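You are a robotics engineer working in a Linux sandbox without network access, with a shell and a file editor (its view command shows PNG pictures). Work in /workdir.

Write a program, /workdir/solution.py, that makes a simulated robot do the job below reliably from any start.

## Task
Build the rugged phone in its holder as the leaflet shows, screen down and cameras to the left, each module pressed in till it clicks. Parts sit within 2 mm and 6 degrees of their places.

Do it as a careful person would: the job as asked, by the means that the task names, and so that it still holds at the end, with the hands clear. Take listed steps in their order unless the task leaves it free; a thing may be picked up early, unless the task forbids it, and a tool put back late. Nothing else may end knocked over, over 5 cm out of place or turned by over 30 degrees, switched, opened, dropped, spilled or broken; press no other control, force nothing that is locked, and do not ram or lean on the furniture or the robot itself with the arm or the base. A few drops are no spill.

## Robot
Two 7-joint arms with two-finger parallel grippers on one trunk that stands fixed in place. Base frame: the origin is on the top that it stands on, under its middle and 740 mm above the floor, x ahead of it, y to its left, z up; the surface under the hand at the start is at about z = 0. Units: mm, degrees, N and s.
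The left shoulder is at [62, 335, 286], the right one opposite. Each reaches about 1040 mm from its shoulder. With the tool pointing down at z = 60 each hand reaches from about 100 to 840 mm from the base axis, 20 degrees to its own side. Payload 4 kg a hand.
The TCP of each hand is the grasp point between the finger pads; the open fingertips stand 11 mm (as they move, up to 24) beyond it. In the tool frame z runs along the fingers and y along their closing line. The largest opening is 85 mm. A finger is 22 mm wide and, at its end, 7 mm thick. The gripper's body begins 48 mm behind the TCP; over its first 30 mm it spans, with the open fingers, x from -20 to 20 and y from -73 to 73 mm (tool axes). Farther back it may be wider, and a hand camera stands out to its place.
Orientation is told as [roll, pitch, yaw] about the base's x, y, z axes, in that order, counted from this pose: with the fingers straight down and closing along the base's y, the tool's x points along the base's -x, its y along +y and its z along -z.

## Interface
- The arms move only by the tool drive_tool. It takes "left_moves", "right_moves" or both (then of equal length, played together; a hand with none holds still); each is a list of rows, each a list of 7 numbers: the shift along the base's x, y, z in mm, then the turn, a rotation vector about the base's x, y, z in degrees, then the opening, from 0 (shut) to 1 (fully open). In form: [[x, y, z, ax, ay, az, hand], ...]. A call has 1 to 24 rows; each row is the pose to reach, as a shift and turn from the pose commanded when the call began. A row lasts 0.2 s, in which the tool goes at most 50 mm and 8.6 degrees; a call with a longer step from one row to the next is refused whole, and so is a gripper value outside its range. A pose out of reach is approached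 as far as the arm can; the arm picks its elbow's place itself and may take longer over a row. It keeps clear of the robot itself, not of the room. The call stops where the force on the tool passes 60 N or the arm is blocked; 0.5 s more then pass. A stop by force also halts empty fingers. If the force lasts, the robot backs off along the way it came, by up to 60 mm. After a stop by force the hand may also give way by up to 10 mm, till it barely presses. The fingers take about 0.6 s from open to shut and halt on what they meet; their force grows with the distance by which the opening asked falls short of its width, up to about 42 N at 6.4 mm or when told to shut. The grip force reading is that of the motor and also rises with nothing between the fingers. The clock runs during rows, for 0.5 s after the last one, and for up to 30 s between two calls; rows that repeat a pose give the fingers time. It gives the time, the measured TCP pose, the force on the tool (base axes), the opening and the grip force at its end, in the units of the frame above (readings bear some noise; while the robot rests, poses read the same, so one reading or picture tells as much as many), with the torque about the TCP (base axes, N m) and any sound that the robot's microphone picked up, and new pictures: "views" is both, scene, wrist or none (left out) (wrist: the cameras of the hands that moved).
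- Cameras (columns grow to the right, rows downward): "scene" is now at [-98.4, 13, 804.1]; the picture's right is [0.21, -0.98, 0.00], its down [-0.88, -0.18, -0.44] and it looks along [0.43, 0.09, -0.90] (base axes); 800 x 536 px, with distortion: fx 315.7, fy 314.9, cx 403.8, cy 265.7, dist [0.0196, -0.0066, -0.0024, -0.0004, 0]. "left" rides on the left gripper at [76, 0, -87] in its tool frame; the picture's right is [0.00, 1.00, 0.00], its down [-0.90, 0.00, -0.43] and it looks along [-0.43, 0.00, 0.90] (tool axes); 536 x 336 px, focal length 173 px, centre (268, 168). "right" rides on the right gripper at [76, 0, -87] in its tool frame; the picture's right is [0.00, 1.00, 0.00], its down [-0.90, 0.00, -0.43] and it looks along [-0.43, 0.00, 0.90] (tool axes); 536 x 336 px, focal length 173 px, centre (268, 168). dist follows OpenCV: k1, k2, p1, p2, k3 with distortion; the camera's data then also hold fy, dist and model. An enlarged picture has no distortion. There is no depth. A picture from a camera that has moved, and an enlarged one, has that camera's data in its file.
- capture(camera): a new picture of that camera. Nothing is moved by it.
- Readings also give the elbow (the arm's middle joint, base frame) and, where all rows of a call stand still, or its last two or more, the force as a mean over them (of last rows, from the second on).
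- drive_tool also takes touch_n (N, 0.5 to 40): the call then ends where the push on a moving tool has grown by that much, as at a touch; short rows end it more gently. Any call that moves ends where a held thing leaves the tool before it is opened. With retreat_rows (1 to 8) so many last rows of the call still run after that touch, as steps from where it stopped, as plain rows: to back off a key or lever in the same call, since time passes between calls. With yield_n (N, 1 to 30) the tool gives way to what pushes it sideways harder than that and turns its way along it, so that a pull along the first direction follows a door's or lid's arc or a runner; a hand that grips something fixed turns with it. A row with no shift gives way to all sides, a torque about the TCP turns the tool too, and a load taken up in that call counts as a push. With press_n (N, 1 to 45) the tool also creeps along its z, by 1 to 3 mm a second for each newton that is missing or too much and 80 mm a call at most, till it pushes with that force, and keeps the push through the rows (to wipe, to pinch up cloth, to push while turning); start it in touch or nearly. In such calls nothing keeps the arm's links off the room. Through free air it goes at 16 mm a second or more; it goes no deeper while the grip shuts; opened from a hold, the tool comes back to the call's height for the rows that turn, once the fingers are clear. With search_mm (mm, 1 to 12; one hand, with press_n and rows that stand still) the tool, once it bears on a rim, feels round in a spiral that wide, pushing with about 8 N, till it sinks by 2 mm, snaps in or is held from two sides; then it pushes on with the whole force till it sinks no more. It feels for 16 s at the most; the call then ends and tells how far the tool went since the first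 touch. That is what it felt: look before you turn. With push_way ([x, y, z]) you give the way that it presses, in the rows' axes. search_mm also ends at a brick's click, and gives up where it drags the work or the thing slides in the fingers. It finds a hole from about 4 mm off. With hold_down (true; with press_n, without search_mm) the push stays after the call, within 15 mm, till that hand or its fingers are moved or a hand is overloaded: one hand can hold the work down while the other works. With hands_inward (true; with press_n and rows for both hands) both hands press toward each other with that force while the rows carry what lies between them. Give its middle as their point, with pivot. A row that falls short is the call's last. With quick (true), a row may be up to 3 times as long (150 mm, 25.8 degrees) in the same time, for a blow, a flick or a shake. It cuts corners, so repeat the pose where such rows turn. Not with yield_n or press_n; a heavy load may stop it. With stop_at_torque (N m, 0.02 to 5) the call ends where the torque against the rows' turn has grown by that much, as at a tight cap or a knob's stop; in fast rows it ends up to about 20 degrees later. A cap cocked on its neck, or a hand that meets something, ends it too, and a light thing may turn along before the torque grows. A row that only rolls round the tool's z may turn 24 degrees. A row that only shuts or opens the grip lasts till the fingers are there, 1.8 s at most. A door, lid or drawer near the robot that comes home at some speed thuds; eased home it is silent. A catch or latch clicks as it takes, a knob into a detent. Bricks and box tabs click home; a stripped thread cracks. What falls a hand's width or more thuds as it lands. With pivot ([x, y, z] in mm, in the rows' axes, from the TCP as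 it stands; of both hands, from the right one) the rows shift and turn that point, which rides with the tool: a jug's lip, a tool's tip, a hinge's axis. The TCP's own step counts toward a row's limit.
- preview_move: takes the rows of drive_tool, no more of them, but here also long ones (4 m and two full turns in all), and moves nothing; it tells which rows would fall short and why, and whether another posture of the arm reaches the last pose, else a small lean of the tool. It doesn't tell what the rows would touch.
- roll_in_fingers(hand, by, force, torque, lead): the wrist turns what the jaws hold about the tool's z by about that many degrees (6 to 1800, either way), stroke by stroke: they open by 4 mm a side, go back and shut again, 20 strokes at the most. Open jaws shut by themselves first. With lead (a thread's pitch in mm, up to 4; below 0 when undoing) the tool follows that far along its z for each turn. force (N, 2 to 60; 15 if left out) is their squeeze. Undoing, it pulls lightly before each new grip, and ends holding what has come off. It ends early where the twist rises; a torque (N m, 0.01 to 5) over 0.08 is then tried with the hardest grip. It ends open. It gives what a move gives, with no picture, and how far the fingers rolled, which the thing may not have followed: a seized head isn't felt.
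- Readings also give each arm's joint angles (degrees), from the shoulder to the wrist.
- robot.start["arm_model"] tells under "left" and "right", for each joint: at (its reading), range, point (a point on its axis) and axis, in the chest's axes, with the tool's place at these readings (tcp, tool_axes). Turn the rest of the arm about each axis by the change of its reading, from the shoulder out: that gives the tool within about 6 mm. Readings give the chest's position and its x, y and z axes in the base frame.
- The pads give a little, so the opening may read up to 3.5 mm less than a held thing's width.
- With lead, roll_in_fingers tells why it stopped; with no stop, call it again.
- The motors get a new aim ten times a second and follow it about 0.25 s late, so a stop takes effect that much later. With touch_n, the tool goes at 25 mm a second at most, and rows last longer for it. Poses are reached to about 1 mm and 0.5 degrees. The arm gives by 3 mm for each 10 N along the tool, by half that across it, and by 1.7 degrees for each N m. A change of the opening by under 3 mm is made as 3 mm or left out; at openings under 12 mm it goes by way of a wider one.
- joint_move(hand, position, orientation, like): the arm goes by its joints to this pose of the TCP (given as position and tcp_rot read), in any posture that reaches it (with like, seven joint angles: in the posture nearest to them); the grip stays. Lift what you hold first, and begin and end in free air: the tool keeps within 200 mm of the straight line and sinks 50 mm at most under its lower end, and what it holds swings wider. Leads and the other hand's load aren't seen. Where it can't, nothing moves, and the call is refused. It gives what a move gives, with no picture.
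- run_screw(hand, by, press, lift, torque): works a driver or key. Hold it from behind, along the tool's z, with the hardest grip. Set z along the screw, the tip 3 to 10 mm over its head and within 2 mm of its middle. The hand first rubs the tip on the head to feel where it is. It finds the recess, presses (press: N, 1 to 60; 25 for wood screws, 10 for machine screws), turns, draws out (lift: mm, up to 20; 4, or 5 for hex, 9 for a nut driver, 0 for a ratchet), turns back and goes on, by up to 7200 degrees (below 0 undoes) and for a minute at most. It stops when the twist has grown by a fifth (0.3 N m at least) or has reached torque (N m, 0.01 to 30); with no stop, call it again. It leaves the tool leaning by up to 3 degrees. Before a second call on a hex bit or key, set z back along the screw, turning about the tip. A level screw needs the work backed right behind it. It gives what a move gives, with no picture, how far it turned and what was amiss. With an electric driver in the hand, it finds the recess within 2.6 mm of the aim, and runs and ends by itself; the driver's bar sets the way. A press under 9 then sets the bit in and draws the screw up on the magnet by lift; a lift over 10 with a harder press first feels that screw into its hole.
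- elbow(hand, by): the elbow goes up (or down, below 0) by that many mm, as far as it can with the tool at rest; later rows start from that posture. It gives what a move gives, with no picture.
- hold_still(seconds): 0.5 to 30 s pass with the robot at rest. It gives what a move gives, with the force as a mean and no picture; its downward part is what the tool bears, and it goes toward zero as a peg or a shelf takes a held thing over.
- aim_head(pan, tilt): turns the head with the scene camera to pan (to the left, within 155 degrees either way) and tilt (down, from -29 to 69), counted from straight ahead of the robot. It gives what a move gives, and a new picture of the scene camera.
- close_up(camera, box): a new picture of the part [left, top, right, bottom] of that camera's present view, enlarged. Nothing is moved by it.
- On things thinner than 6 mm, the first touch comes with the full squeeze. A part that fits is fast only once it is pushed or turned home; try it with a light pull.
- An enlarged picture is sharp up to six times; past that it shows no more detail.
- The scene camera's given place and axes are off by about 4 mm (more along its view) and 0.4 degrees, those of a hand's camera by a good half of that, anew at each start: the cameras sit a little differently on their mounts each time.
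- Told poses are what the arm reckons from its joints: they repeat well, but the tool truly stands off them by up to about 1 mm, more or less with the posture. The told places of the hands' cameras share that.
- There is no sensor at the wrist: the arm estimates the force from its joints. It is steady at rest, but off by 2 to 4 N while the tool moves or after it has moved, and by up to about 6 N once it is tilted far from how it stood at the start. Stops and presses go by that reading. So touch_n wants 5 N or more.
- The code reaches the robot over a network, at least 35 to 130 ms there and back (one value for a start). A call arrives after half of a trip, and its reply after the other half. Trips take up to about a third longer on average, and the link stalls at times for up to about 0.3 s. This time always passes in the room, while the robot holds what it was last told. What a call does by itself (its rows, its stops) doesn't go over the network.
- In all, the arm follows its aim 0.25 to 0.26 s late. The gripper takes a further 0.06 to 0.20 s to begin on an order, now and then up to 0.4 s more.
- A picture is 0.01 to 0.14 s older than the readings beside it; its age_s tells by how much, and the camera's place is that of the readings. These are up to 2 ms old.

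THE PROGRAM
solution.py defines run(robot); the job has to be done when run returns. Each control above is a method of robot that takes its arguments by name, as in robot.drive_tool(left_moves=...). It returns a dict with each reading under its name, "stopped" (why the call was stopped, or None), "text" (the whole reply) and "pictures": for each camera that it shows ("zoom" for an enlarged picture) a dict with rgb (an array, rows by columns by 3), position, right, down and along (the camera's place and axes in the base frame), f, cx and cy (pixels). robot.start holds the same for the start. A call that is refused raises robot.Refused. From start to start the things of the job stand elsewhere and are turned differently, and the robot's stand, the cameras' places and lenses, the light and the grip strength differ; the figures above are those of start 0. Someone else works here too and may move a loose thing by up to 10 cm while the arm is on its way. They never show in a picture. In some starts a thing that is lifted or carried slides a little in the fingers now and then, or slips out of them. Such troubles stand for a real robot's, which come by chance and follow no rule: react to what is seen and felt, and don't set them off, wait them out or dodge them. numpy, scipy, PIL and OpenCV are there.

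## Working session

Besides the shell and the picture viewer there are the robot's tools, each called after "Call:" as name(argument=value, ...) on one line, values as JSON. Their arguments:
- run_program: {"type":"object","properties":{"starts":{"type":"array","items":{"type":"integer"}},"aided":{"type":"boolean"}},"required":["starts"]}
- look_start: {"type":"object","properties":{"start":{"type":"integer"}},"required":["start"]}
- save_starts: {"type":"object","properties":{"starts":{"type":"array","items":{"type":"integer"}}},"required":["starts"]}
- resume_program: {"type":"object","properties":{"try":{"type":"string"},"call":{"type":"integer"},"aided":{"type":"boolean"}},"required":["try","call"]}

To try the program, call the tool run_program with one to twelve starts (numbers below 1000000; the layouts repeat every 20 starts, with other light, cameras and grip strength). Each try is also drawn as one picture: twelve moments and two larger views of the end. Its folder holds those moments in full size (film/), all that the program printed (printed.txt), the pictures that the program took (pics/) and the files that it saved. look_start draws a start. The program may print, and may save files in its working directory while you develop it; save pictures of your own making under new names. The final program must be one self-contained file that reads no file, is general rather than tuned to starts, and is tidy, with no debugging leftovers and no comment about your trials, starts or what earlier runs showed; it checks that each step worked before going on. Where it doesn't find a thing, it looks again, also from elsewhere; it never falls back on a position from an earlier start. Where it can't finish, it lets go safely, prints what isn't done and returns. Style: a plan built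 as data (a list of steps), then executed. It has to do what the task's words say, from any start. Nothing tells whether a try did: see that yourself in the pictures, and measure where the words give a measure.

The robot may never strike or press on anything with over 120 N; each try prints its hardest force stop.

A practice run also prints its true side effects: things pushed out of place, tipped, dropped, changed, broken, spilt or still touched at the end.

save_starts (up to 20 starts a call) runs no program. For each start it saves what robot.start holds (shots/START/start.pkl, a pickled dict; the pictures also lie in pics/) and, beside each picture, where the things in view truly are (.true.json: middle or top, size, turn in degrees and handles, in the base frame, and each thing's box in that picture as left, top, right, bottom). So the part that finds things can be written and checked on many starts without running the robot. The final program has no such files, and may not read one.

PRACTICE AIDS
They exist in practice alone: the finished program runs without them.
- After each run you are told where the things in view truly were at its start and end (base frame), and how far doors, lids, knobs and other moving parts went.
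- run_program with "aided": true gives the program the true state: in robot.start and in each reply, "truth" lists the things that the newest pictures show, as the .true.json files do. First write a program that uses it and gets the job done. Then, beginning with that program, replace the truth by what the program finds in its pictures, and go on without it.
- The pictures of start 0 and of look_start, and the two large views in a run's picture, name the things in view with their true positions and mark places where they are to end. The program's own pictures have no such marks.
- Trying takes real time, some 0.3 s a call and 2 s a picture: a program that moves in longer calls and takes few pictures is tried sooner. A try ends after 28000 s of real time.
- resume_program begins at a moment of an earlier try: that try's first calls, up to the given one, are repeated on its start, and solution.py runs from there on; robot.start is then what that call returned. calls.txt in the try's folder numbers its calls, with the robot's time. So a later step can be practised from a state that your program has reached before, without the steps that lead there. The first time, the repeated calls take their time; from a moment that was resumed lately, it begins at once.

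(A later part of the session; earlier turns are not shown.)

```bash
cd /workdir && cat mk.sh && wc -l src/* && ls runs | tail -20 && cat src/0_head.py
```

```text
#!/bin/bash
# mk.sh [RUN PART]
cd /workdir; cat src/[0-9]_*.py > solution.py
if [ -n "$1" ]; then d=$(ls -d /workdir/runs/$1*|head -1); echo "RESUME=('$d/state_$2.pkl','$2')" >> solution.py; grep "^== $2 " $d/log.txt; fi
cd /tmp; python -c "import sys; sys.path.insert(0,'/workdir'); import solution"
   85 src/0_head.py
  175 src/2_vision.py
  158 src/3_parts.py
  344 src/4_find.py
  240 src/5_arm.py
  108 src/6_plan.py
  668 src/7_job.py
   96 src/9_debug.py
 1874 total
023_start32
023_start33
023_start34
023_start37
024_start34
025_start34
026_start25
027_start25
028_start27
028_start30
029_start1
029_start26
029_start30
029_start4
031_start11
031_start13
031_start2
031_start5
031_start6
031_start8
"""Builds the rugged phone in its holder, part by part, in the order of the leaflet.

Every part is found in pictures, gripped near the fingertips, set on its seat, looked at and then
pressed with the shut fingertips till it clicks. Lengths are in mm, angles in degrees. A part's own
frame has u along the phone (cameras at -u), v across it and z up from the part's foot.
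"""
from contextlib import contextmanager, suppress
from dataclasses import dataclass, replace
from functools import cached_property, lru_cache
from itertools import product

import cv2
import numpy as np
from scipy.optimize import least_squares
from scipy.sparse import coo_matrix
from scipy.sparse.csgraph import dijkstra
from scipy.spatial.transform import Rotation


class Trouble(Exception):
    """Something that did not work out; the step may be tried again."""


# ---------------------------------------------------------------- geometry

SIGNS = (-1, 1)


def turn(vector):
    """The rotation matrix of a rotation vector."""
    return Rotation.from_rotvec(vector, degrees=True).as_matrix()


def turn_vector(matrix):
    return Rotation.from_matrix(matrix).as_rotvec(degrees=True)


def wrap(angle, period=360.0):
    return (angle + period / 2) % period - period / 2


class Pose:
    """A rigid frame: its origin p, and its axes as the columns of R."""

    def __init__(self, p=(0, 0, 0), R=np.eye(3)):
        self.p, self.R = np.array(p, float), np.array(R, float)

    @staticmethod
    def level(x, y, z, yaw=0.0):
        return Pose((x, y, z), turn((0, 0, yaw)))

    def __matmul__(self, other):
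        return Pose(self.apply(other.p), self.R @ other.R)

    def apply(self, points):
        return np.asarray(points, float) @ self.R.T + self.p

    def inverse(self):
        return Pose(-self.p @ self.R, self.R.T)

    def shifted(self, by):
        return Pose(self.p + by, self.R)

    def nudged(self, by):
        """This frame after a shift and a turn (six numbers) in its own axes."""
        return self @ Pose(by[:3], turn(by[3:6]))

    def turned_about(self, point, vector):
        """This frame after a turn about a point, both in the axes that it is given in."""
        return Pose(point, turn(vector)) @ self.shifted(np.negative(point))

    @property
    def yaw(self):
        return np.degrees(np.arctan2(self.R[1, 0], self.R[0, 0]))

    @property
    def tilt(self):
        return np.degrees(np.arccos(np.clip(self.R[2, 2], -1, 1)))


def mean_pose(poses):
    return Pose(np.mean([pose.p for pose in poses], axis=0),
                Rotation.from_matrix([pose.R for pose in poses]).mean().as_matrix())
```

```bash
cd /workdir && cat src/2_vision.py
```

```text
# ---------------------------------------------------------------- pictures

class View:
    """An enlarged picture with the pose of its camera (axes: right, down, along)."""

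    def __init__(self, picture, camera, tool=None, blinds=()):
        self.rgb = np.asarray(picture["rgb"], np.uint8)
        self.f = picture["f"]
        self.centre = np.array([picture["cx"], picture["cy"]])
        self.size = np.array(self.rgb.shape[1::-1])
        self.camera, self.tool = camera, tool
        self.blinds = list(blinds)

    @lru_cache(maxsize=24)
    def blurred(self, width):
        return cv2.GaussianBlur(self.rgb.astype(np.float32), (0, 0), max(width, 0.1))

    def project(self, points):
        local = (points - self.camera.p) @ self.camera.R
        return self.centre + self.f * local[..., :2] / np.maximum(local[..., 2:], 1.0)

    def contains(self, pixels, margin=0):
        return np.all((pixels > margin) & (pixels < self.size - margin), axis=-1)

    def sample(self, pixels):
        at = (pixels - 0.5).astype(np.float32)
        return cv2.remap(self.blurred(0.9), at[..., 0], at[..., 1], cv2.INTER_LINEAR,
                         borderMode=cv2.BORDER_REPLICATE)

    def pixels_per_mm(self, point):
        return self.f / ((point - self.camera.p) @ self.camera.R[:, 2])

    def shows(self, points, solids=()):
        """Which points lie in the picture with no finger and none of the solids before them."""
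        free = self.contains(self.project(points), 4)
        for pose, half in [*self.blinds, *solids]:
            local = pose.inverse()
            start = local.apply(self.camera.p)
            ray = local.apply(points) - start
            ray[np.abs(ray) < 1e-9] = 1e-9
            a, b = (-half - start) / ray, (half - start) / ray
            enter, leave = np.minimum(a, b).max(1), np.maximum(a, b).min(1)
            free &= ~((enter < leave) & (enter < 0.998) & (leave > 0))
        return free

    def trace(self, points, tangents):
        """Where edge points come to lie in the picture, and the directions along and across them."""
        pixels = self.project(points)
        along = self.project(points + 0.1 * tangents) - pixels
        along /= np.maximum(np.linalg.norm(along, axis=1, keepdims=True), 1e-9)
        return pixels, along, along[:, ::-1] * [1, -1]

    def find_edges(self, points, tangents, reach):
        """The nearest strong edge across each point: its pixel, its normal and whether there is one."""
        pixels, along, across = self.trace(points, tangents)
        steps = np.arange(-np.ceil(reach) - 1.5, np.ceil(reach) + 1.6, 0.5)
        line = pixels[:, None] + across[:, None] * steps[:, None]
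        profile = np.mean([self.sample(line + along[:, None] * k) for k in (-2, 0, 2)], axis=0)
        slope = np.linalg.norm(profile[:, 2:] - profile[:, :-2], axis=2)
        before, middle, after, steps = slope[:, :-2], slope[:, 1:-1], slope[:, 2:], steps[2:-2]
        peaks = middle * (middle >= before) * (middle >= after) * np.exp(-(steps / reach) ** 2)
        best = (np.arange(len(points)), peaks.argmax(1))
        a, b, c = before[best], middle[best], after[best]
        offset = steps[best[1]] + 0.25 * np.clip((a - c) / np.minimum(a - 2 * b + c, -1e-6), -1, 1)
        return pixels + across * offset[:, None], across, (peaks[best] > 0) & (b > EDGE_SLOPE)

    def edge_votes(self, points, tangents, shifts):
        """For each shift of the edge points, how many of them lie on edges of the picture."""
        across = self.trace(points, tangents)[2]
        pixels = self.project(points + shifts[:, None])
        slope = np.linalg.norm(self.sample(pixels + across) - self.sample(pixels - across), axis=2)
        return np.tanh(slope / (6 * EDGE_SLOPE)).sum(1)


EDGE_SLOPE = 3.5


def align(views, edges_at, spread, reaches):
    """Fits a model's edges to pictures.

    edges_at(x) gives points and tangents for each view; x starts at zero and is expected to stay
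    within about `spread`. Returns x and the share of the points that lie on an edge.
    """
    x = np.zeros(len(spread))
    for reach in reaches:
        found = [view.find_edges(*edges, reach) for view, edges in zip(views, edges_at(x))]

        def gaps(x):
            return np.concatenate([((view.project(points) - pixels) * normals).sum(1)[good]
                                   for view, (points, _), (pixels, normals, good)
                                   in zip(views, edges_at(x), found)])

        soft = max(0.5, reach / 4)

        def costs(x):
            gap = gaps(x)
            return np.r_[np.sign(gap) * np.sqrt(np.log1p((gap / soft) ** 2)) * EDGE_WEIGHT, x / spread]

        x = least_squares(costs, x, x_scale=spread, max_nfev=15).x
    return x, np.sum(np.abs(gaps(x)) < 1.0) / sum(len(good) for *_, good in found)


EDGE_WEIGHT = 0.7


def grid(steps, dimensions):
    """All points with these steps along each of the first axes, and zero along the others."""
    axes = np.meshgrid(*[steps] * dimensions, *[[0.0]] * (3 - dimensions))
    return np.column_stack([axis.ravel() for axis in axes])


def line_edge(start, end, count):
    start, end = np.array(start, float), np.array(end, float)
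    points = start + (end - start) * ((np.arange(count) + 0.5) / count)[:, None]
    return points, np.tile((end - start) / np.linalg.norm(end - start), (count, 1))


def join(edges):
    return np.vstack([points for points, _ in edges]), np.vstack([tangents for _, tangents in edges])


def carried(pose, edges):
    return pose.apply(edges[0]), edges[1] @ pose.R.T


# ---------------------------------------------------------------- fingers

PAD_HALF_WIDTH, PAD_LENGTH, PAD_THICKNESS, PAD_FACING, PAD_CORNER = 10.95, 37.4, 6.57, 1.58, 4.9


def tip_reach(opening):
    """How far the fingertips stand beyond the TCP."""
    return np.sqrt(57.5 ** 2 - (opening / 2 - 5.5) ** 2) - 33.2


def pad_edges(opening):
    """The edges of the finger pads that the hand camera sees, in the tool frame."""
    x, tip, root = PAD_HALF_WIDTH, tip_reach(opening), tip_reach(opening) - PAD_LENGTH
    corner_x, corner_z = x - 0.17 * PAD_CORNER, tip - 0.45 * PAD_CORNER
    edges = []
    for side in (-1, 1):
        face, seam, back = (side * (opening / 2 + depth) for depth in (0, PAD_FACING, PAD_THICKNESS))
        edges += [line_edge((x, back, tip - 6), (x, back, tip - 10), 4),
                  line_edge((x, seam, tip - 6), (x, seam, root + 2), 12),
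                  line_edge((-x, face, tip - 6), (-x, face, root + 5), 12),
                  line_edge((-5, face, tip), (5, face, tip), 6),
                  line_edge((x, seam + 0.6 * side, root), (x, back - 2 * side, root), 5),
                  line_edge((corner_x, face + 0.7 * side, corner_z), (corner_x, back - 0.7 * side, corner_z), 6)]
    return join(edges)


def finger_soles(closed, opened):
    """Points on the undersides of the pads and of the links behind them, as they go between two openings."""
    x, y = np.array(list(product(np.linspace(-11.4, 11.4, 22), np.linspace(0, 7.2, 8)))).T
    return np.vstack([np.c_[x, side * (opening / 2 + out), np.full(len(x), tip_reach(opening) - back)]
                      for opening in np.linspace(closed, opened, 3) for side in SIGNS
                      for out, back in ((y, 0), (PAD_THICKNESS + 2 * y, 14))])


def calibrate_mount(views, openings):
    """The hand camera's pose in the tool frame, from pictures of the fingers at several openings."""
    told = views[0].camera
    shifts = grid(np.arange(-6, 6.1, 0.5), 3)
    votes = sum(view.edge_votes(*pad_edges(opening), shifts) for view, opening in zip(views, openings))
    rough = told.shifted(-shifts[votes.argmax()])

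    def edges_at(x):
        seen = told @ rough.nudged(x).inverse()
        return [carried(seen, pad_edges(opening + slack)) for opening, slack in zip(openings, x[6:])]

    spread = np.r_[3, 3, 3, 0.4, 0.4, 0.4, np.full(len(views), 0.4)]
    x, support = align(views, edges_at, spread, (5, 3, 2, 2))
    return rough.nudged(x), support
```

```bash
cd /workdir && cat src/3_parts.py
```

```text
# ---------------------------------------------------------------- what the parts look like

SILVER, GREY, DARK, BLACK = (170, 172, 182), (135, 135, 145), (58, 58, 64), (30, 30, 32)
WHITE, CREAM, GOLD, COPPER = (225, 225, 220), (210, 205, 180), (190, 155, 80), (195, 125, 70)
ORANGE, RED, LENS = (210, 120, 55), (165, 45, 42), (32, 36, 80)
OLIVE, GREEN, BLUE = (85, 108, 62), (55, 90, 72), (45, 65, 115)
BROWN, RUST, MAT = (90, 65, 25), (145, 70, 40), (25, 125, 175)
MAT_HEIGHT, STAND_HEIGHT, BED_HEIGHT = 5.0, 13.0, 20.0


@dataclass(frozen=True)
class Face:
    """A level rectangle or disc on a part. With a depth it is the top of a solid."""
    u: float
    v: float
    z: float
    length: float
    width: float
    colour: tuple = None
    depth: float = 0.0
    corner: float = 0.5
    sharp: bool = True

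    @property
    def is_disc(self):
        return self.width == 0

    @property
    def half(self):
        return np.array([self.length, self.width or self.length]) / 2

    @cached_property
    def corners(self):
        if self.is_disc:
            angle = np.linspace(0, 2 * np.pi, 48, endpoint=False)
            unit = np.c_[np.cos(angle), np.sin(angle)]
        else:
            unit = np.array([(-1, -1), (1, -1), (1, 1), (-1, 1)])
        return np.insert(unit * self.half + (self.u, self.v), 2, self.z, axis=1)

    def edges(self):
        middle = np.array([self.u, self.v, self.z])
        if self.is_disc:
            angle = np.linspace(0, 2 * np.pi, int(8 + 2 * self.length), endpoint=False)
            cos, sin = np.cos(angle), np.sin(angle)
            return middle + self.length / 2 * np.c_[cos, sin, 0 * cos], np.c_[-sin, cos, 0 * cos]
        edges = []
        for along, across in (np.eye(3)[:2], np.eye(3)[1::-1]):
            run, offset = self.half @ along[:2] - self.corner, self.half @ across[:2] * across
            if run > 0.1:
                edges += [line_edge(middle + side * offset - run * along, middle + side * offset + run * along,
                                    int(2.5 * np.sqrt(run)) + 1) for side in (-1, 1)]
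        return join(edges)

    def wireframe(self):
        """All edges of the solid under the face."""
        uprights = [] if self.is_disc else [line_edge(corner, corner - (0, 0, self.depth), 5) for corner in self.corners]
        return join([self.edges(), replace(self, z=self.z - self.depth).edges(), *uprights])

    def boxes(self):
        """Poses and half sizes of boxes that fill the solid under the face."""
        half = np.r_[self.half * (0.7 if self.is_disc else 1.0), self.depth / 2] - 0.15
        return [(Pose.level(self.u, self.v, self.z - self.depth / 2, yaw), half)
                for yaw in ((0, 30, 60) if self.is_disc else (0,))]


def disc(u, v, z, diameter, colour=None, **more):
    return Face(u, v, z, diameter, 0, colour, **more)


def stripes(count, pitch, z, length, width, colour):
    return [Face(0, (k - (count - 1) / 2) * pitch, z, length, width, colour) for k in range(count)]


def lens(v, z, ring, glass, pupil):
    return [disc(0, v, z, ring, SILVER), disc(0, v, z, glass, BLACK), disc(0, v, z, pupil, LENS)]


def camera_faces(size, height, colour):
    top = height + 1.25
    return [Face(0, 0, height - 0.1, size - 0.13, size - 0.13, colour, height),
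            disc(0, 0, top, 0.82 * size, BLACK, sharp=False), *lens(0, top, 0.685 * size, 0.49 * size, 0.211 * size)]


def rim(u, v, z, length, width, colour=None):
    """The low wall round a seat. The seat's own face comes after it and hollows it out."""
    return Face(u, v, z + 1.4, length + 3.2, width and width + 3.2, colour, sharp=False)


def pad(u, v, length, width, colour=GOLD, rim_colour=BLACK):
    """A seat on a circuit board: a flat pad inside a rim."""
    return [rim(u, v, 2, length, width, rim_colour), Face(u, v, 2.05, length + 0.12, width + 0.12, colour)]


def pocket(u, v, length, width):
    """A seat on the frame's floor."""
    return [rim(u, v, 4, length, width, BLACK), Face(u, v, 4.25, length + 0.3, width and width + 0.35, GREY)]


FACES = {
    "holder": [Face(0, 0, 8, 194, 100, SILVER, corner=8, sharp=False), Face(0, 0, 20, 135.7, 47.7, DARK, 12, 2),
               *[Face(80 * end, 0, 25, 7, 27, ORANGE, sharp=False) for end in SIGNS],
               *[Face(52 * end, 36 * side, 25, 12, 7, ORANGE, sharp=False) for end in SIGNS for side in SIGNS]],
    "frame": [Face(0, 0, 3.8, 151.8, 63.8, GREY, 3.8, 11), *pocket(-67.5, 17.5, 8, 11), *pocket(-67.5, 0, 8, 14),
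              *pocket(-67.5, -18, 9, 0), *pocket(-35.5, 0, 48, 52), *pocket(18, 0, 52, 48),
              *pocket(58.5, 13, 21, 22), *pocket(58.5, -13, 21, 22),
              Face(-35.5, 0, 4.05, 30, 34, ORANGE), Face(18, 0, 4.05, 44, 40, DARK),
              Face(-73, 0, 6.4, 2, 8, sharp=False), Face(73, 0, 6.4, 2, 20, sharp=False),
              *[Face(u, 29 * side, 6.4, 16, 2, sharp=False) for u in (-47, 49) for side in SIGNS]],
    "antenna": [Face(0, 0, 4.85, 7.9, 10.9, CREAM, 4.85, 1), *stripes(3, 3, 5.15, 6, 1.3, GOLD)],
    "earpiece": [Face(0, 0, 4.9, 7.95, 13.95, DARK, 4.9, 1), Face(0, 0, 5.05, 6, 11, SILVER),
                 *stripes(5, 1.8, 5.15, 4, 1, BLACK)],
    "motor": [disc(0, 0, 4.1, 9, SILVER, depth=4.45), disc(0, 0, 4.25, 6.9, DARK)],
    "board": [Face(0, 0, 1.85, 47.7, 51.8, GREEN, 1.85, 1), *pad(-15.5, 16, 9, 9), *pad(-15.5, 0, 11, 11),
              *pad(-15.5, -17, 13, 13), *pad(4, 17, 14.4, 12.2, BLACK, SILVER), *pad(4, -17, 14, 12, GOLD, SILVER),
              *pad(19, 12, 6, 10), *pad(19, -14, 6, 10), Face(4, 1, 6, 13.9, 13, SILVER, 4, 1)],
    "speaker": [Face(0, 0, 5.3, 20.6, 21.7, DARK, 5.3, 3), Face(0, 0, 6.1, 15, 17, SILVER, corner=2),
                *stripes(7, 1.857, 6.15, 10, 1, BLACK)],
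    "charge": [Face(0, 0, 1.85, 20.7, 21.8, BLUE, 1.85, 1),
               *[Face(5.27 * end, 7, 2, 7.1, 5, DARK, sharp=False) for end in SIGNS],
               *[Face(5.27 * end, 9.78, 2, 8.4, 0.6, WHITE) for end in SIGNS],
               *[Face(u * end, 7.9, 2, 0.65, 3.6, WHITE) for u in (1.4, 9.15) for end in SIGNS],
               *pad(-5.5, -1, 6, 10), Face(5.5, -1, 5.5, 9, 11, SILVER, 3.5, sharp=False)],
    "card": [Face(0, 0, 3.85, 13.9, 11.9, WHITE, 3.85, 1), Face(0, 0, 4.1, 9, 7, GOLD),
             *stripes(3, 2.33, 4.15, 9, 1.3, BROWN)],
    "shield": [Face(0, 0, 3.85, 13.9, 11.9, COPPER, 3.85, 1),
               *[disc(4 * end, 3 * side, 4.1, 1.15, BLACK) for end in SIGNS for side in SIGNS]],
    "small": camera_faces(9, 5, DARK),
    "medium": camera_faces(11, 5.5, GOLD),
    "large": camera_faces(13, 6, SILVER),
    "cell": [Face(0, 0, 5.7, 51.6, 47.7, DARK, 5.7, 2), Face(-22, -13.95, 6.05, 7.5, 10.6, GOLD),
             rim(6, -10, 6, 26, 22), Face(6, -10, 6.3, 26.4, 22.5), Face(-9, 18.7, 6, 28, 4.4, GREY, sharp=False),
             Face(0, 11.5, 6, 44, 4, (100, 100, 102), sharp=False)],
    "ribbon": [Face(0, 0, 5.65, 63.5, 9.1, ORANGE, 1), Face(0, 0, 7.7, 13.9, 9.1, ORANGE, 2),
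               *[Face(34.75 * end, 0, 7, 6, 10, DARK, 7, sharp=False) for end in SIGNS],
               *[Face(34.7 * end, 0, 7.15, 5, 9, SILVER) for end in SIGNS]],
    "link": [Face(3, 0, 5.4, 12.1, 8.1, RED, 1), Face(-6, 0, 7, 6, 10, RED, 7, sharp=False),
             Face(-6, 0, 7.15, 5, 9, SILVER)],
    "coil": [Face(0, 0, 2.4, 25.9, 21.95, DARK, 2.4, 1), disc(0, 0, 3, 18.35, ORANGE), disc(0, 0, 3, 7.85, DARK)],
    "cover": [Face(0, 0, 11.6, 151.4, 63.4, OLIVE, 11.6, 11), rim(-51, 0, 12, 18, 50), Face(-51, 0, 12.2, 18.4, 50.6),
              disc(-51, 16, 12.1, 7.55, DARK), disc(-51, 0, 12.1, 9.25, DARK), disc(-51, -17, 12.1, 10.9, DARK),
              rim(-24, 0, 12, 12, 0), disc(-24, 0, 12.1, 12.7), rim(28, 0, 12, 50, 18), Face(28, 0, 12.2, 50.4, 18.5)],
    "grip": [Face(0, 0, 3.85, 49.8, 17.9, ORANGE, 3.85, 4), *stripes(4, 2.5, 4.1, 36, 1.33, RUST)],
    "reader": [disc(0, 0, 4, 12, GOLD, depth=4), disc(0, 0, 4.1, 10, BLACK)],
    "window": [Face(0, 0, 3.8, 17.9, 49.8, DARK, 3.8, 4),
               *[face for v in (-16.45, 0, 16.45) for face in lens(v, 4.2, 10.8, 7.75, 3.3)]],
}

# The turn after which a part looks the same again; a round one has none of its own.
SYMMETRY = {"holder": 180, "antenna": 180, "earpiece": 180, "speaker": 180, "card": 180, "shield": 180,
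            "ribbon": 180, "coil": 180, "grip": 180, "window": 180, "small": 90, "medium": 90, "large": 90,
            "motor": 1, "reader": 1}


def moved(faces, by):
    return [replace(face, u=face.u + by[0], v=face.v + by[1], z=face.z + by[2]) for face in faces]
```

```bash
cd /workdir && cat src/4_find.py
```

```text
# ---------------------------------------------------------------- finding a part

class Model:
    """The faces of a part as edges to fit, solids that hide, and a drawing to search for.

    A plain model is given the edges and solids of a tumbled part, and is known by its outline alone.
    """

    def __init__(self, faces, symmetry=360, edges=None, solids=None):
        self.faces, self.symmetry, self.plain = faces, symmetry, edges is not None
        outlines = join([face.edges() for face in faces if face.sharp])
        self.edges = edges or outlines
        self.solids = solids or [box for face in faces if face.depth for box in face.boxes()]
        corners = np.vstack([face.corners[:, :2] for face in faces])
        self.half = np.abs(corners).max(0)
        self.top = max(face.z for face in faces)
        self.level = float(np.median(outlines[0][:, 2]))
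        self.radius = float(np.linalg.norm(corners, axis=1).max())
        self.size = 2 * np.sqrt(self.half.prod())
        self.grain = max(0.45, self.size / 50)

    def corners(self, pose, margin=0.0):
        box = [(u, v, z) for u in SIGNS for v in SIGNS for z in (0, 1)] * np.r_[self.half + margin, self.top]
        return pose.apply(box)

    def footprint(self, share=1.0):
        """Points all over the plane of its foot, or over the middle of it."""
        return grid(np.linspace(-share, share, 41), 2) * np.r_[self.half, 0]

    def gap(self, pose, other):
        """How far apart its corners lie in two poses, sideways."""
        return float(np.linalg.norm((self.corners(pose) - self.corners(other))[:, :2], axis=1).mean())

    def solids_at(self, pose):
        return [(pose @ middle, half) for middle, half in self.solids]

    @lru_cache(maxsize=512)
    def pattern(self, yaw, step):
        """The part seen from above on a mat: its colours and its edges, each with the weights of its pixels."""
        fine, reach = 4, int(self.radius / step) + 5
        size = (2 * reach + 1) * fine
        image = np.full((size, size, 4), (*MAT, 0), np.uint8)
        for face in self.faces:
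            if face.colour:
                corners = face.corners @ turn((0, 0, yaw))[:2].T * fine / step + (size - 1) / 2
                cv2.fillConvexPoly(image, np.round(corners * 16).astype(np.int32), (*face.colour, 255), shift=4)
        image = cv2.resize(image, (size // fine,) * 2, interpolation=cv2.INTER_AREA).astype(np.float32)
        drawing, cover = np.ascontiguousarray(image[..., :3]), image[..., 3] / 255
        inner, outer = cv2.erode(cover, np.ones((3, 3))) + 0.2 * cover, cv2.dilate(cover, np.ones((5, 5)))
        colours = cv2.GaussianBlur(drawing, (0, 0), 0.6)
        return colours - (colours.mean(2) * inner).sum() / inner.sum(), inner, edge_field(drawing), outer

    def tumbled(self, R):
        """The plain model of the part after a turn that lays it another way up, and the part's frame in it."""
        solids, on_back = [face for face in self.faces if face.depth], R[2, 2] < -0.5
        corners = np.vstack([face.corners - (0, 0, depth) for face in solids for depth in (0, face.depth)]) @ R.T
        middle = (corners.min(0) + corners.max(0)) / 2
        own = Pose((*-middle[:2], -(self.corners(Pose(R=R)))[:, 2].min()), R)
        faces, edges = [], []
        for face in solids:
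            length, width, depth = np.abs(R) @ np.r_[2 * face.half, face.depth]
            u, v, z = own.apply((face.u, face.v, face.z - face.depth / 2))
            faces.append(Face(u, v, z + depth / 2, length, face.width if on_back else width, face.colour, depth,
                              face.corner if on_back else 0.5))
            edges.append(carried(own, face.wireframe()) if face.is_disc else faces[-1].wireframe())
        symmetry = self.symmetry if on_back else 180 if len(solids) == 1 else 360
        return Model(sorted(faces, key=lambda face: face.z), symmetry, join(edges), self.solids_at(own)), own


def top_view(views, plane, reach, step):
    """The pictures laid on the xy plane of a pose, x along the columns and y along the rows, and each pixel's place."""
    x, y = (np.arange(-int(r / step), int(r / step) + 1) * step for r in np.broadcast_to(reach, 2))
    places = np.stack(np.broadcast_arrays(x[None], y[:, None], 0.0), axis=-1)
    points, image, border = plane.apply(places), np.zeros(places.shape, np.float32), np.ones(places.shape[:2])
    for view in views:
        if view.contains(view.project(points[::4, ::4])).any():
            pixels = view.project(points)
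            inside = np.minimum(pixels, view.size - pixels).min(2)
            source = view.blurred(round(0.4 * step * view.pixels_per_mm(plane.p), 1))
            at = (pixels - 0.5).astype(np.float32)
            image[inside > border] = cv2.remap(source, at[..., 0], at[..., 1], cv2.INTER_LINEAR)[inside > border]
            border = np.maximum(border, inside)
    return image, places


def edge_field(image):
    """The direction of the edges at each pixel, whichever of their sides is the brighter."""
    smooth = cv2.GaussianBlur(image, (0, 0), 0.7)
    dx, dy = (cv2.Sobel(smooth, cv2.CV_32F, *order) / 8 for order in ((1, 0), (0, 1)))
    energy = (dx * dx + dy * dy).sum(2, keepdims=True)
    return np.dstack([(dx * dx - dy * dy).sum(2), (2 * dx * dy).sum(2)]) / (energy + 150)


def likeness(model, image, yaws, step):
    """For each pixel, how like the part its colours and edges are (1 at best), and at which yaw."""
    def correlate(a, b):
        return cv2.filter2D(a, -1, b, borderType=cv2.BORDER_CONSTANT)

    field = edge_field(image)
    sums, squares, energy = image.sum(2), (image ** 2).sum(2), (field ** 2).sum(2)
    scores = []
    for yaw in yaws:
        colours, inner, lines, outer = model.pattern(yaw, step)
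        count = 3 * inner.sum()
        variance = correlate(squares, inner) - correlate(sums, inner) ** 2 / count
        colour = sum(correlate(image[..., k], colours[..., k] * inner) for k in range(3))
        colour /= np.sqrt((np.maximum(variance, 0) + 30 * count) * ((colours ** 2).sum(2) * inner).sum())
        shape = sum(correlate(field[..., k], lines[..., k] * outer) for k in range(2))
        shape /= np.sqrt((correlate(energy, outer) + 0.02 * outer.sum()) * ((lines ** 2).sum(2) * outer).sum())
        scores.append(shape if model.plain else (colour + shape) / 2)
    return np.max(scores, axis=0), np.asarray(yaws)[np.argmax(scores, axis=0)]


def share_explained(things, eye, plane, image, step, size):
    """For each pixel of a top view, what share of the edges round it are outlines of known things."""
    lines, local = np.zeros(image.shape[:2], np.float32), plane.inverse()
    eye = local.apply(eye)
    for pose, faces in things:
        for face in faces:
            rays = (local @ pose).apply(face.corners) - eye
            seen = eye - rays * eye[2] / np.minimum(rays[:, 2:], -1)
            cells = np.round(seen[:, :2] / step).astype(np.int32) + np.int32(lines.shape[::-1]) // 2
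            cv2.fillConvexPoly(lines, cells, 0)
            cv2.polylines(lines, [cells], True, 1, int(1.5 + 0.006 * abs(eye[2]) / step))
    energy, window = (edge_field(image) ** 2).sum(2), (int(size / step) + 5,) * 2
    return cv2.blur(energy * lines, window) / (cv2.blur(energy, window) + 0.01)


def search(model, views, around, reach, yaws, step, count=1, known=()):
    """The likeliest poses of a part in the plane of a pose and within reach of it, each with its score.

    What merely looks like the part on one of the known things scores less.
    """
    plane = around @ Pose((0, 0, model.level))
    image, places = top_view(views, plane, np.add(reach, model.radius + 4 * step), step)
    score, yaw = likeness(model, image, yaws, step)
    if known:
        score *= 1 - 0.7 * share_explained(known, views[0].camera.p, plane, image, step, model.size)
    score[np.any(np.abs(places[..., :2]) > np.add(reach, step), axis=2)] = -1
    found = []
    for _ in range(count):
        best = np.unravel_index(score.argmax(), score.shape)
        found.append((float(score[best]), around @ Pose.level(*places[best], yaw[best])))
        score[np.linalg.norm(places - places[best], axis=2) < model.half.min()] = -1
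    return found


def best_first(found):
    return sorted(found, key=lambda hit: -hit[0])


def search_aslant(model, views, pose, reach, yaws, slants=(28,)):
    """Searches round a pose for a part that may lie higher or lower and, if upright, may lean on something."""
    level, middle, found = Pose.level(*pose.p, pose.yaw), (0, 0, model.level), []
    for height in (2, 13, 26):
        flat = slid_to_height(level, middle, views[0], height + model.level)
        for slant, bearing in [(0, 0), *product(() if model.plain else slants, range(0, 360, 45))]:
            if height + 5 > model.half.min() * np.sin(np.radians(slant)):
                start = flat.turned_about(flat.apply(middle), slant * turn((0, 0, bearing + pose.yaw))[:, 0])
                score, hit = search(model, views, start, reach, yaws, 1.3 * model.grain)[0]
                found.append((score - 0.002 * slant, hit))
    return best_first(found)


def candidates(model, views, centre, reach, count, known=(), may_lean=False):
    """Searches an area at any yaw, first roughly and then finely."""
    rough = max(0.8, model.size / 22)
    turn_step = float(np.clip(np.degrees(2.5 * rough / model.radius), 6, 22.5))
    yaws = np.add.outer(np.arange(0, model.symmetry, 90), np.linspace(-0.7, 0.7, 5) * turn_step).ravel()
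    found = []
    for _, pose in search(model, views, Pose(centre), reach, np.arange(0, model.symmetry, turn_step), rough, count, known):
        if may_lean:
            pose = search_aslant(model, views, pose, 4 * rough, yaws)[0][1]
        found += search(model, views, pose, 2 * rough, yaws, model.grain, 1, known)
    return found


def blue_mats(views, centre, reach):
    """The pose and the face of each large blue patch."""
    step = 3.0
    image, places = top_view(views, Pose((*centre, MAT_HEIGHT)), reach, step)
    blue = (image[..., 2] > 1.5 * image[..., 0] + 15).astype(np.uint8)
    _, labels, boxes, _ = cv2.connectedComponentsWithStats(cv2.morphologyEx(blue, cv2.MORPH_OPEN, np.ones((3, 3))))
    rectangles = [cv2.minAreaRect(np.float32(places[labels == label][:, :2] + centre))
                  for label, box in enumerate(boxes) if label and box[-1] * step ** 2 > 9000]
    return [(Pose.level(*middle, 0, yaw), Face(0, 0, MAT_HEIGHT, *np.add(size, step))) for middle, size, yaw in rectangles]


def visible_edges(model, pose, view):
    points, tangents = model.edges
    seen = view.shows(pose.apply(points), model.solids_at(pose))
    if seen.sum() < 8:
        raise Trouble("it is out of sight")
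    return points[seen], tangents[seen]


def best_shift(model, pose, view, shifts):
    """The pose after that one of the shifts which lays most of the model's edges on the picture's."""
    votes = view.edge_votes(*carried(pose, visible_edges(model, pose, view)), shifts)
    return pose.shifted(shifts[votes.argmax()])


def fit(model, pose, views, spread):
    """The pose at which the model's edges lie best on the pictures, and the share of them that do."""
    edges = [visible_edges(model, pose, view) for view in views]
    x, support = align(views, lambda x: [carried(pose.nudged(x), part) for part in edges],
                       np.array(spread, float), (5, 3, 2))
    return pose.nudged(x), support


def fit_level(model, pose, view, reach, spread=(1, 1, 0.4, 1.5, 1.5, 2.5)):
    """Fits a thing of known height that lies within reach of the pose."""
    return fit(model, best_shift(model, pose, view, grid(np.arange(-reach, reach + 0.1, 0.3), 2)), [view], spread)


def fit_height(model, pose, views, reach, spread=(1, 1, 1, 1.5, 1.5, 1.5)):
    """Fits a thing whose pose agrees with the first view, and whose height is within reach of it."""
    ray = pose.apply((0, 0, model.level)) - views[0].camera.p
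    shifts = np.outer(np.arange(-reach, reach + 0.1, 0.3), ray / ray[2])
    return fit(model, best_shift(model, pose, views[1], shifts), views, spread)


def slid_to_height(pose, point, view, height):
    """The pose, moved along the line of sight to one of its points till that point is at a known height."""
    seen = pose.apply(point)
    ray = seen - view.camera.p
    return pose.shifted(ray * (height - seen[2]) / ray[2])


def levelled(pose, point, view, foot):
    """The level pose with its foot at a known height that shows a point where the given pose shows it."""
    seen = slid_to_height(pose, point, view, foot + point[2]).apply(point)
    return Pose.level(*seen, pose.yaw) @ Pose(np.negative(point))


def merit_of(model, pose, views, support):
    """How well a fitted pose agrees with the pictures, by its edges and by its looks (1 at best)."""
    scores = [search(model, [view], pose, 0, (0,), 0.8 * model.grain)[0][0] for view in views]
    return (support + (max(scores) if model.plain else np.mean(scores))) / 2 - 0.001 * pose.tilt


def fit_anyhow(model, pose, views):
    """Fits a thing to two pictures, at whatever height and slant it lies. Returns the merit and the pose."""
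    def starts():
        yield pose
        found = search_aslant(model, views[:1], pose, 4 + model.size / 8, (-8, -4, 0, 4, 8), (9, 18, 28, 40))
        yield from (start for _, start in found[:10])

    results = [(0.0, pose)]
    for start in starts():
        with suppress(Trouble):
            found, _ = fit_level(model, start, views[0], 2.1, (1.5, 1.5, 2, 3, 3, 3))
            found, _ = fit_height(model, found, views, 20, (1, 1, 1, 3, 3, 2))
            found, support = fit(model, found, views, (1, 1, 1, 3, 3, 2))
            results.append((merit_of(model, found, views, support), found))
            if support > 0.8 and found.tilt < 3:
                break
    return best_first(results)[0]


def fit_in_hand(model, held, view, tips):
    """Fits a held thing that may have slid along the pads and turned between them.

    Its distance from the fingertips is hard to see, and is taken to be as it was.
    """
    results = []
    shifts = np.array(list(product(np.arange(-12, 12.1, 0.3), np.arange(-0.9, 1, 0.3), [0]))) @ view.tool.R.T
    for pitch in np.array([0, -5, 5, -11, 11, -18, 18]) * min(1, 40 / model.radius):
        start = best_shift(model, view.tool @ held.turned_about(tips, (0, pitch, 0)), view, shifts)
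        pose, support = fit(model, start, [view], (1, 1, 0.4, 1.5, 1.5, 2))
        ray = pose.apply((0, 0, model.level)) - view.camera.p
        error = pose.inverse().apply(view.tool.apply(tips))[2] - held.inverse().apply(tips)[2]
        found = view.tool.inverse() @ pose.shifted(ray * error / (ray @ pose.R[:, 2]))
        results.append((support - 0.004 * abs(pitch), found, support))
        if support > 0.97:
            break
    return max(results, key=lambda result: result[0])[1:]


class Relief:
    """A map of the heights round a point. Things are poses with faces; later faces replace earlier ones."""

    def __init__(self, things, centre, reach, step):
        self.corner, self.step = centre[:2] - reach, step
        self.map = np.zeros((int(2 * reach / step),) * 2, np.float32)
        for pose, faces in things:
            for face in faces:
                corners = pose.apply(face.corners)
                cv2.fillConvexPoly(self.map, self.cells(corners), float(corners[:, 2].max()))

    def cells(self, points):
        return np.round((points[:, :2] - self.corner) / self.step).astype(np.int32)

    @property
    def points(self):
        """The middle of each cell, at its height."""
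        rows, columns = np.indices(self.map.shape) * self.step
        return np.dstack([columns + self.corner[0], rows + self.corner[1], self.map])

    def under(self, points):
        columns, rows = np.clip(self.cells(points), 0, len(self.map) - 1).T
        return self.map[rows, columns]

    def clearance(self, points):
        return float(np.min(points[:, 2] - self.under(points)))

    def within(self, radius, operation):
        """For each cell, the greatest height within a radius (dilate), or the range of the heights (gradient)."""
        size = 2 * int(round(radius / self.step)) + 1
        return cv2.morphologyEx(self.map, operation, cv2.getStructuringElement(cv2.MORPH_ELLIPSE, (size, size)))

    def cheapest_way(self, costs, start, end):
        """The points from start to end that cross the cells at the least cost."""
        index = np.arange(costs.size).reshape(costs.shape)
        inner = index[1:-1, 1:-1].ravel()
        moves = [(0, 1), (1, 0), (1, 1), (1, -1)]
        sources = np.tile(inner, len(moves))
        targets = np.concatenate([inner + rows * len(index) + columns for rows, columns in moves])
        weights = np.repeat(np.linalg.norm(moves, axis=1), len(inner)) * (costs.flat[sources] + costs.flat[targets])
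        first, last = index[tuple(self.cells(np.array([start, end])).T[::-1])]
        graph = coo_matrix((weights, (sources, targets)), shape=(costs.size,) * 2)
        following = dijkstra(graph, directed=False, indices=last, return_predecessors=True)[1]
        way = [first]
        while way[-1] != last:
            way.append(following[way[-1]])
        return np.vstack([start, self.points.reshape(-1, 3)[way[1:-1]], end])[:, :2]


def spaced_evenly(line, count):
    """So many points at equal distances along a line of points, up to its end."""
    gone = np.r_[0, np.cumsum(np.linalg.norm(np.diff(line, axis=0), axis=1))]
    return np.column_stack([np.interp(np.linspace(0, gone[-1], count + 1)[1:], gone, axis) for axis in line.T])


MODELS = {name: Model(faces, SYMMETRY.get(name, 360)) for name, faces in FACES.items()}


def stand_faces(name):
    """What a part lies on at the start, in the frame of the part."""
    if name == "frame":
        return [Face(0, 0, MAT_HEIGHT - STAND_HEIGHT, 122, 52), *[Face(45 * end, 0, 0, 7, 52) for end in SIGNS]]
    return [] if name == "cover" else [Face(0, 0, 0, *np.maximum(2 * MODELS[name].half - 5, 4))]
```

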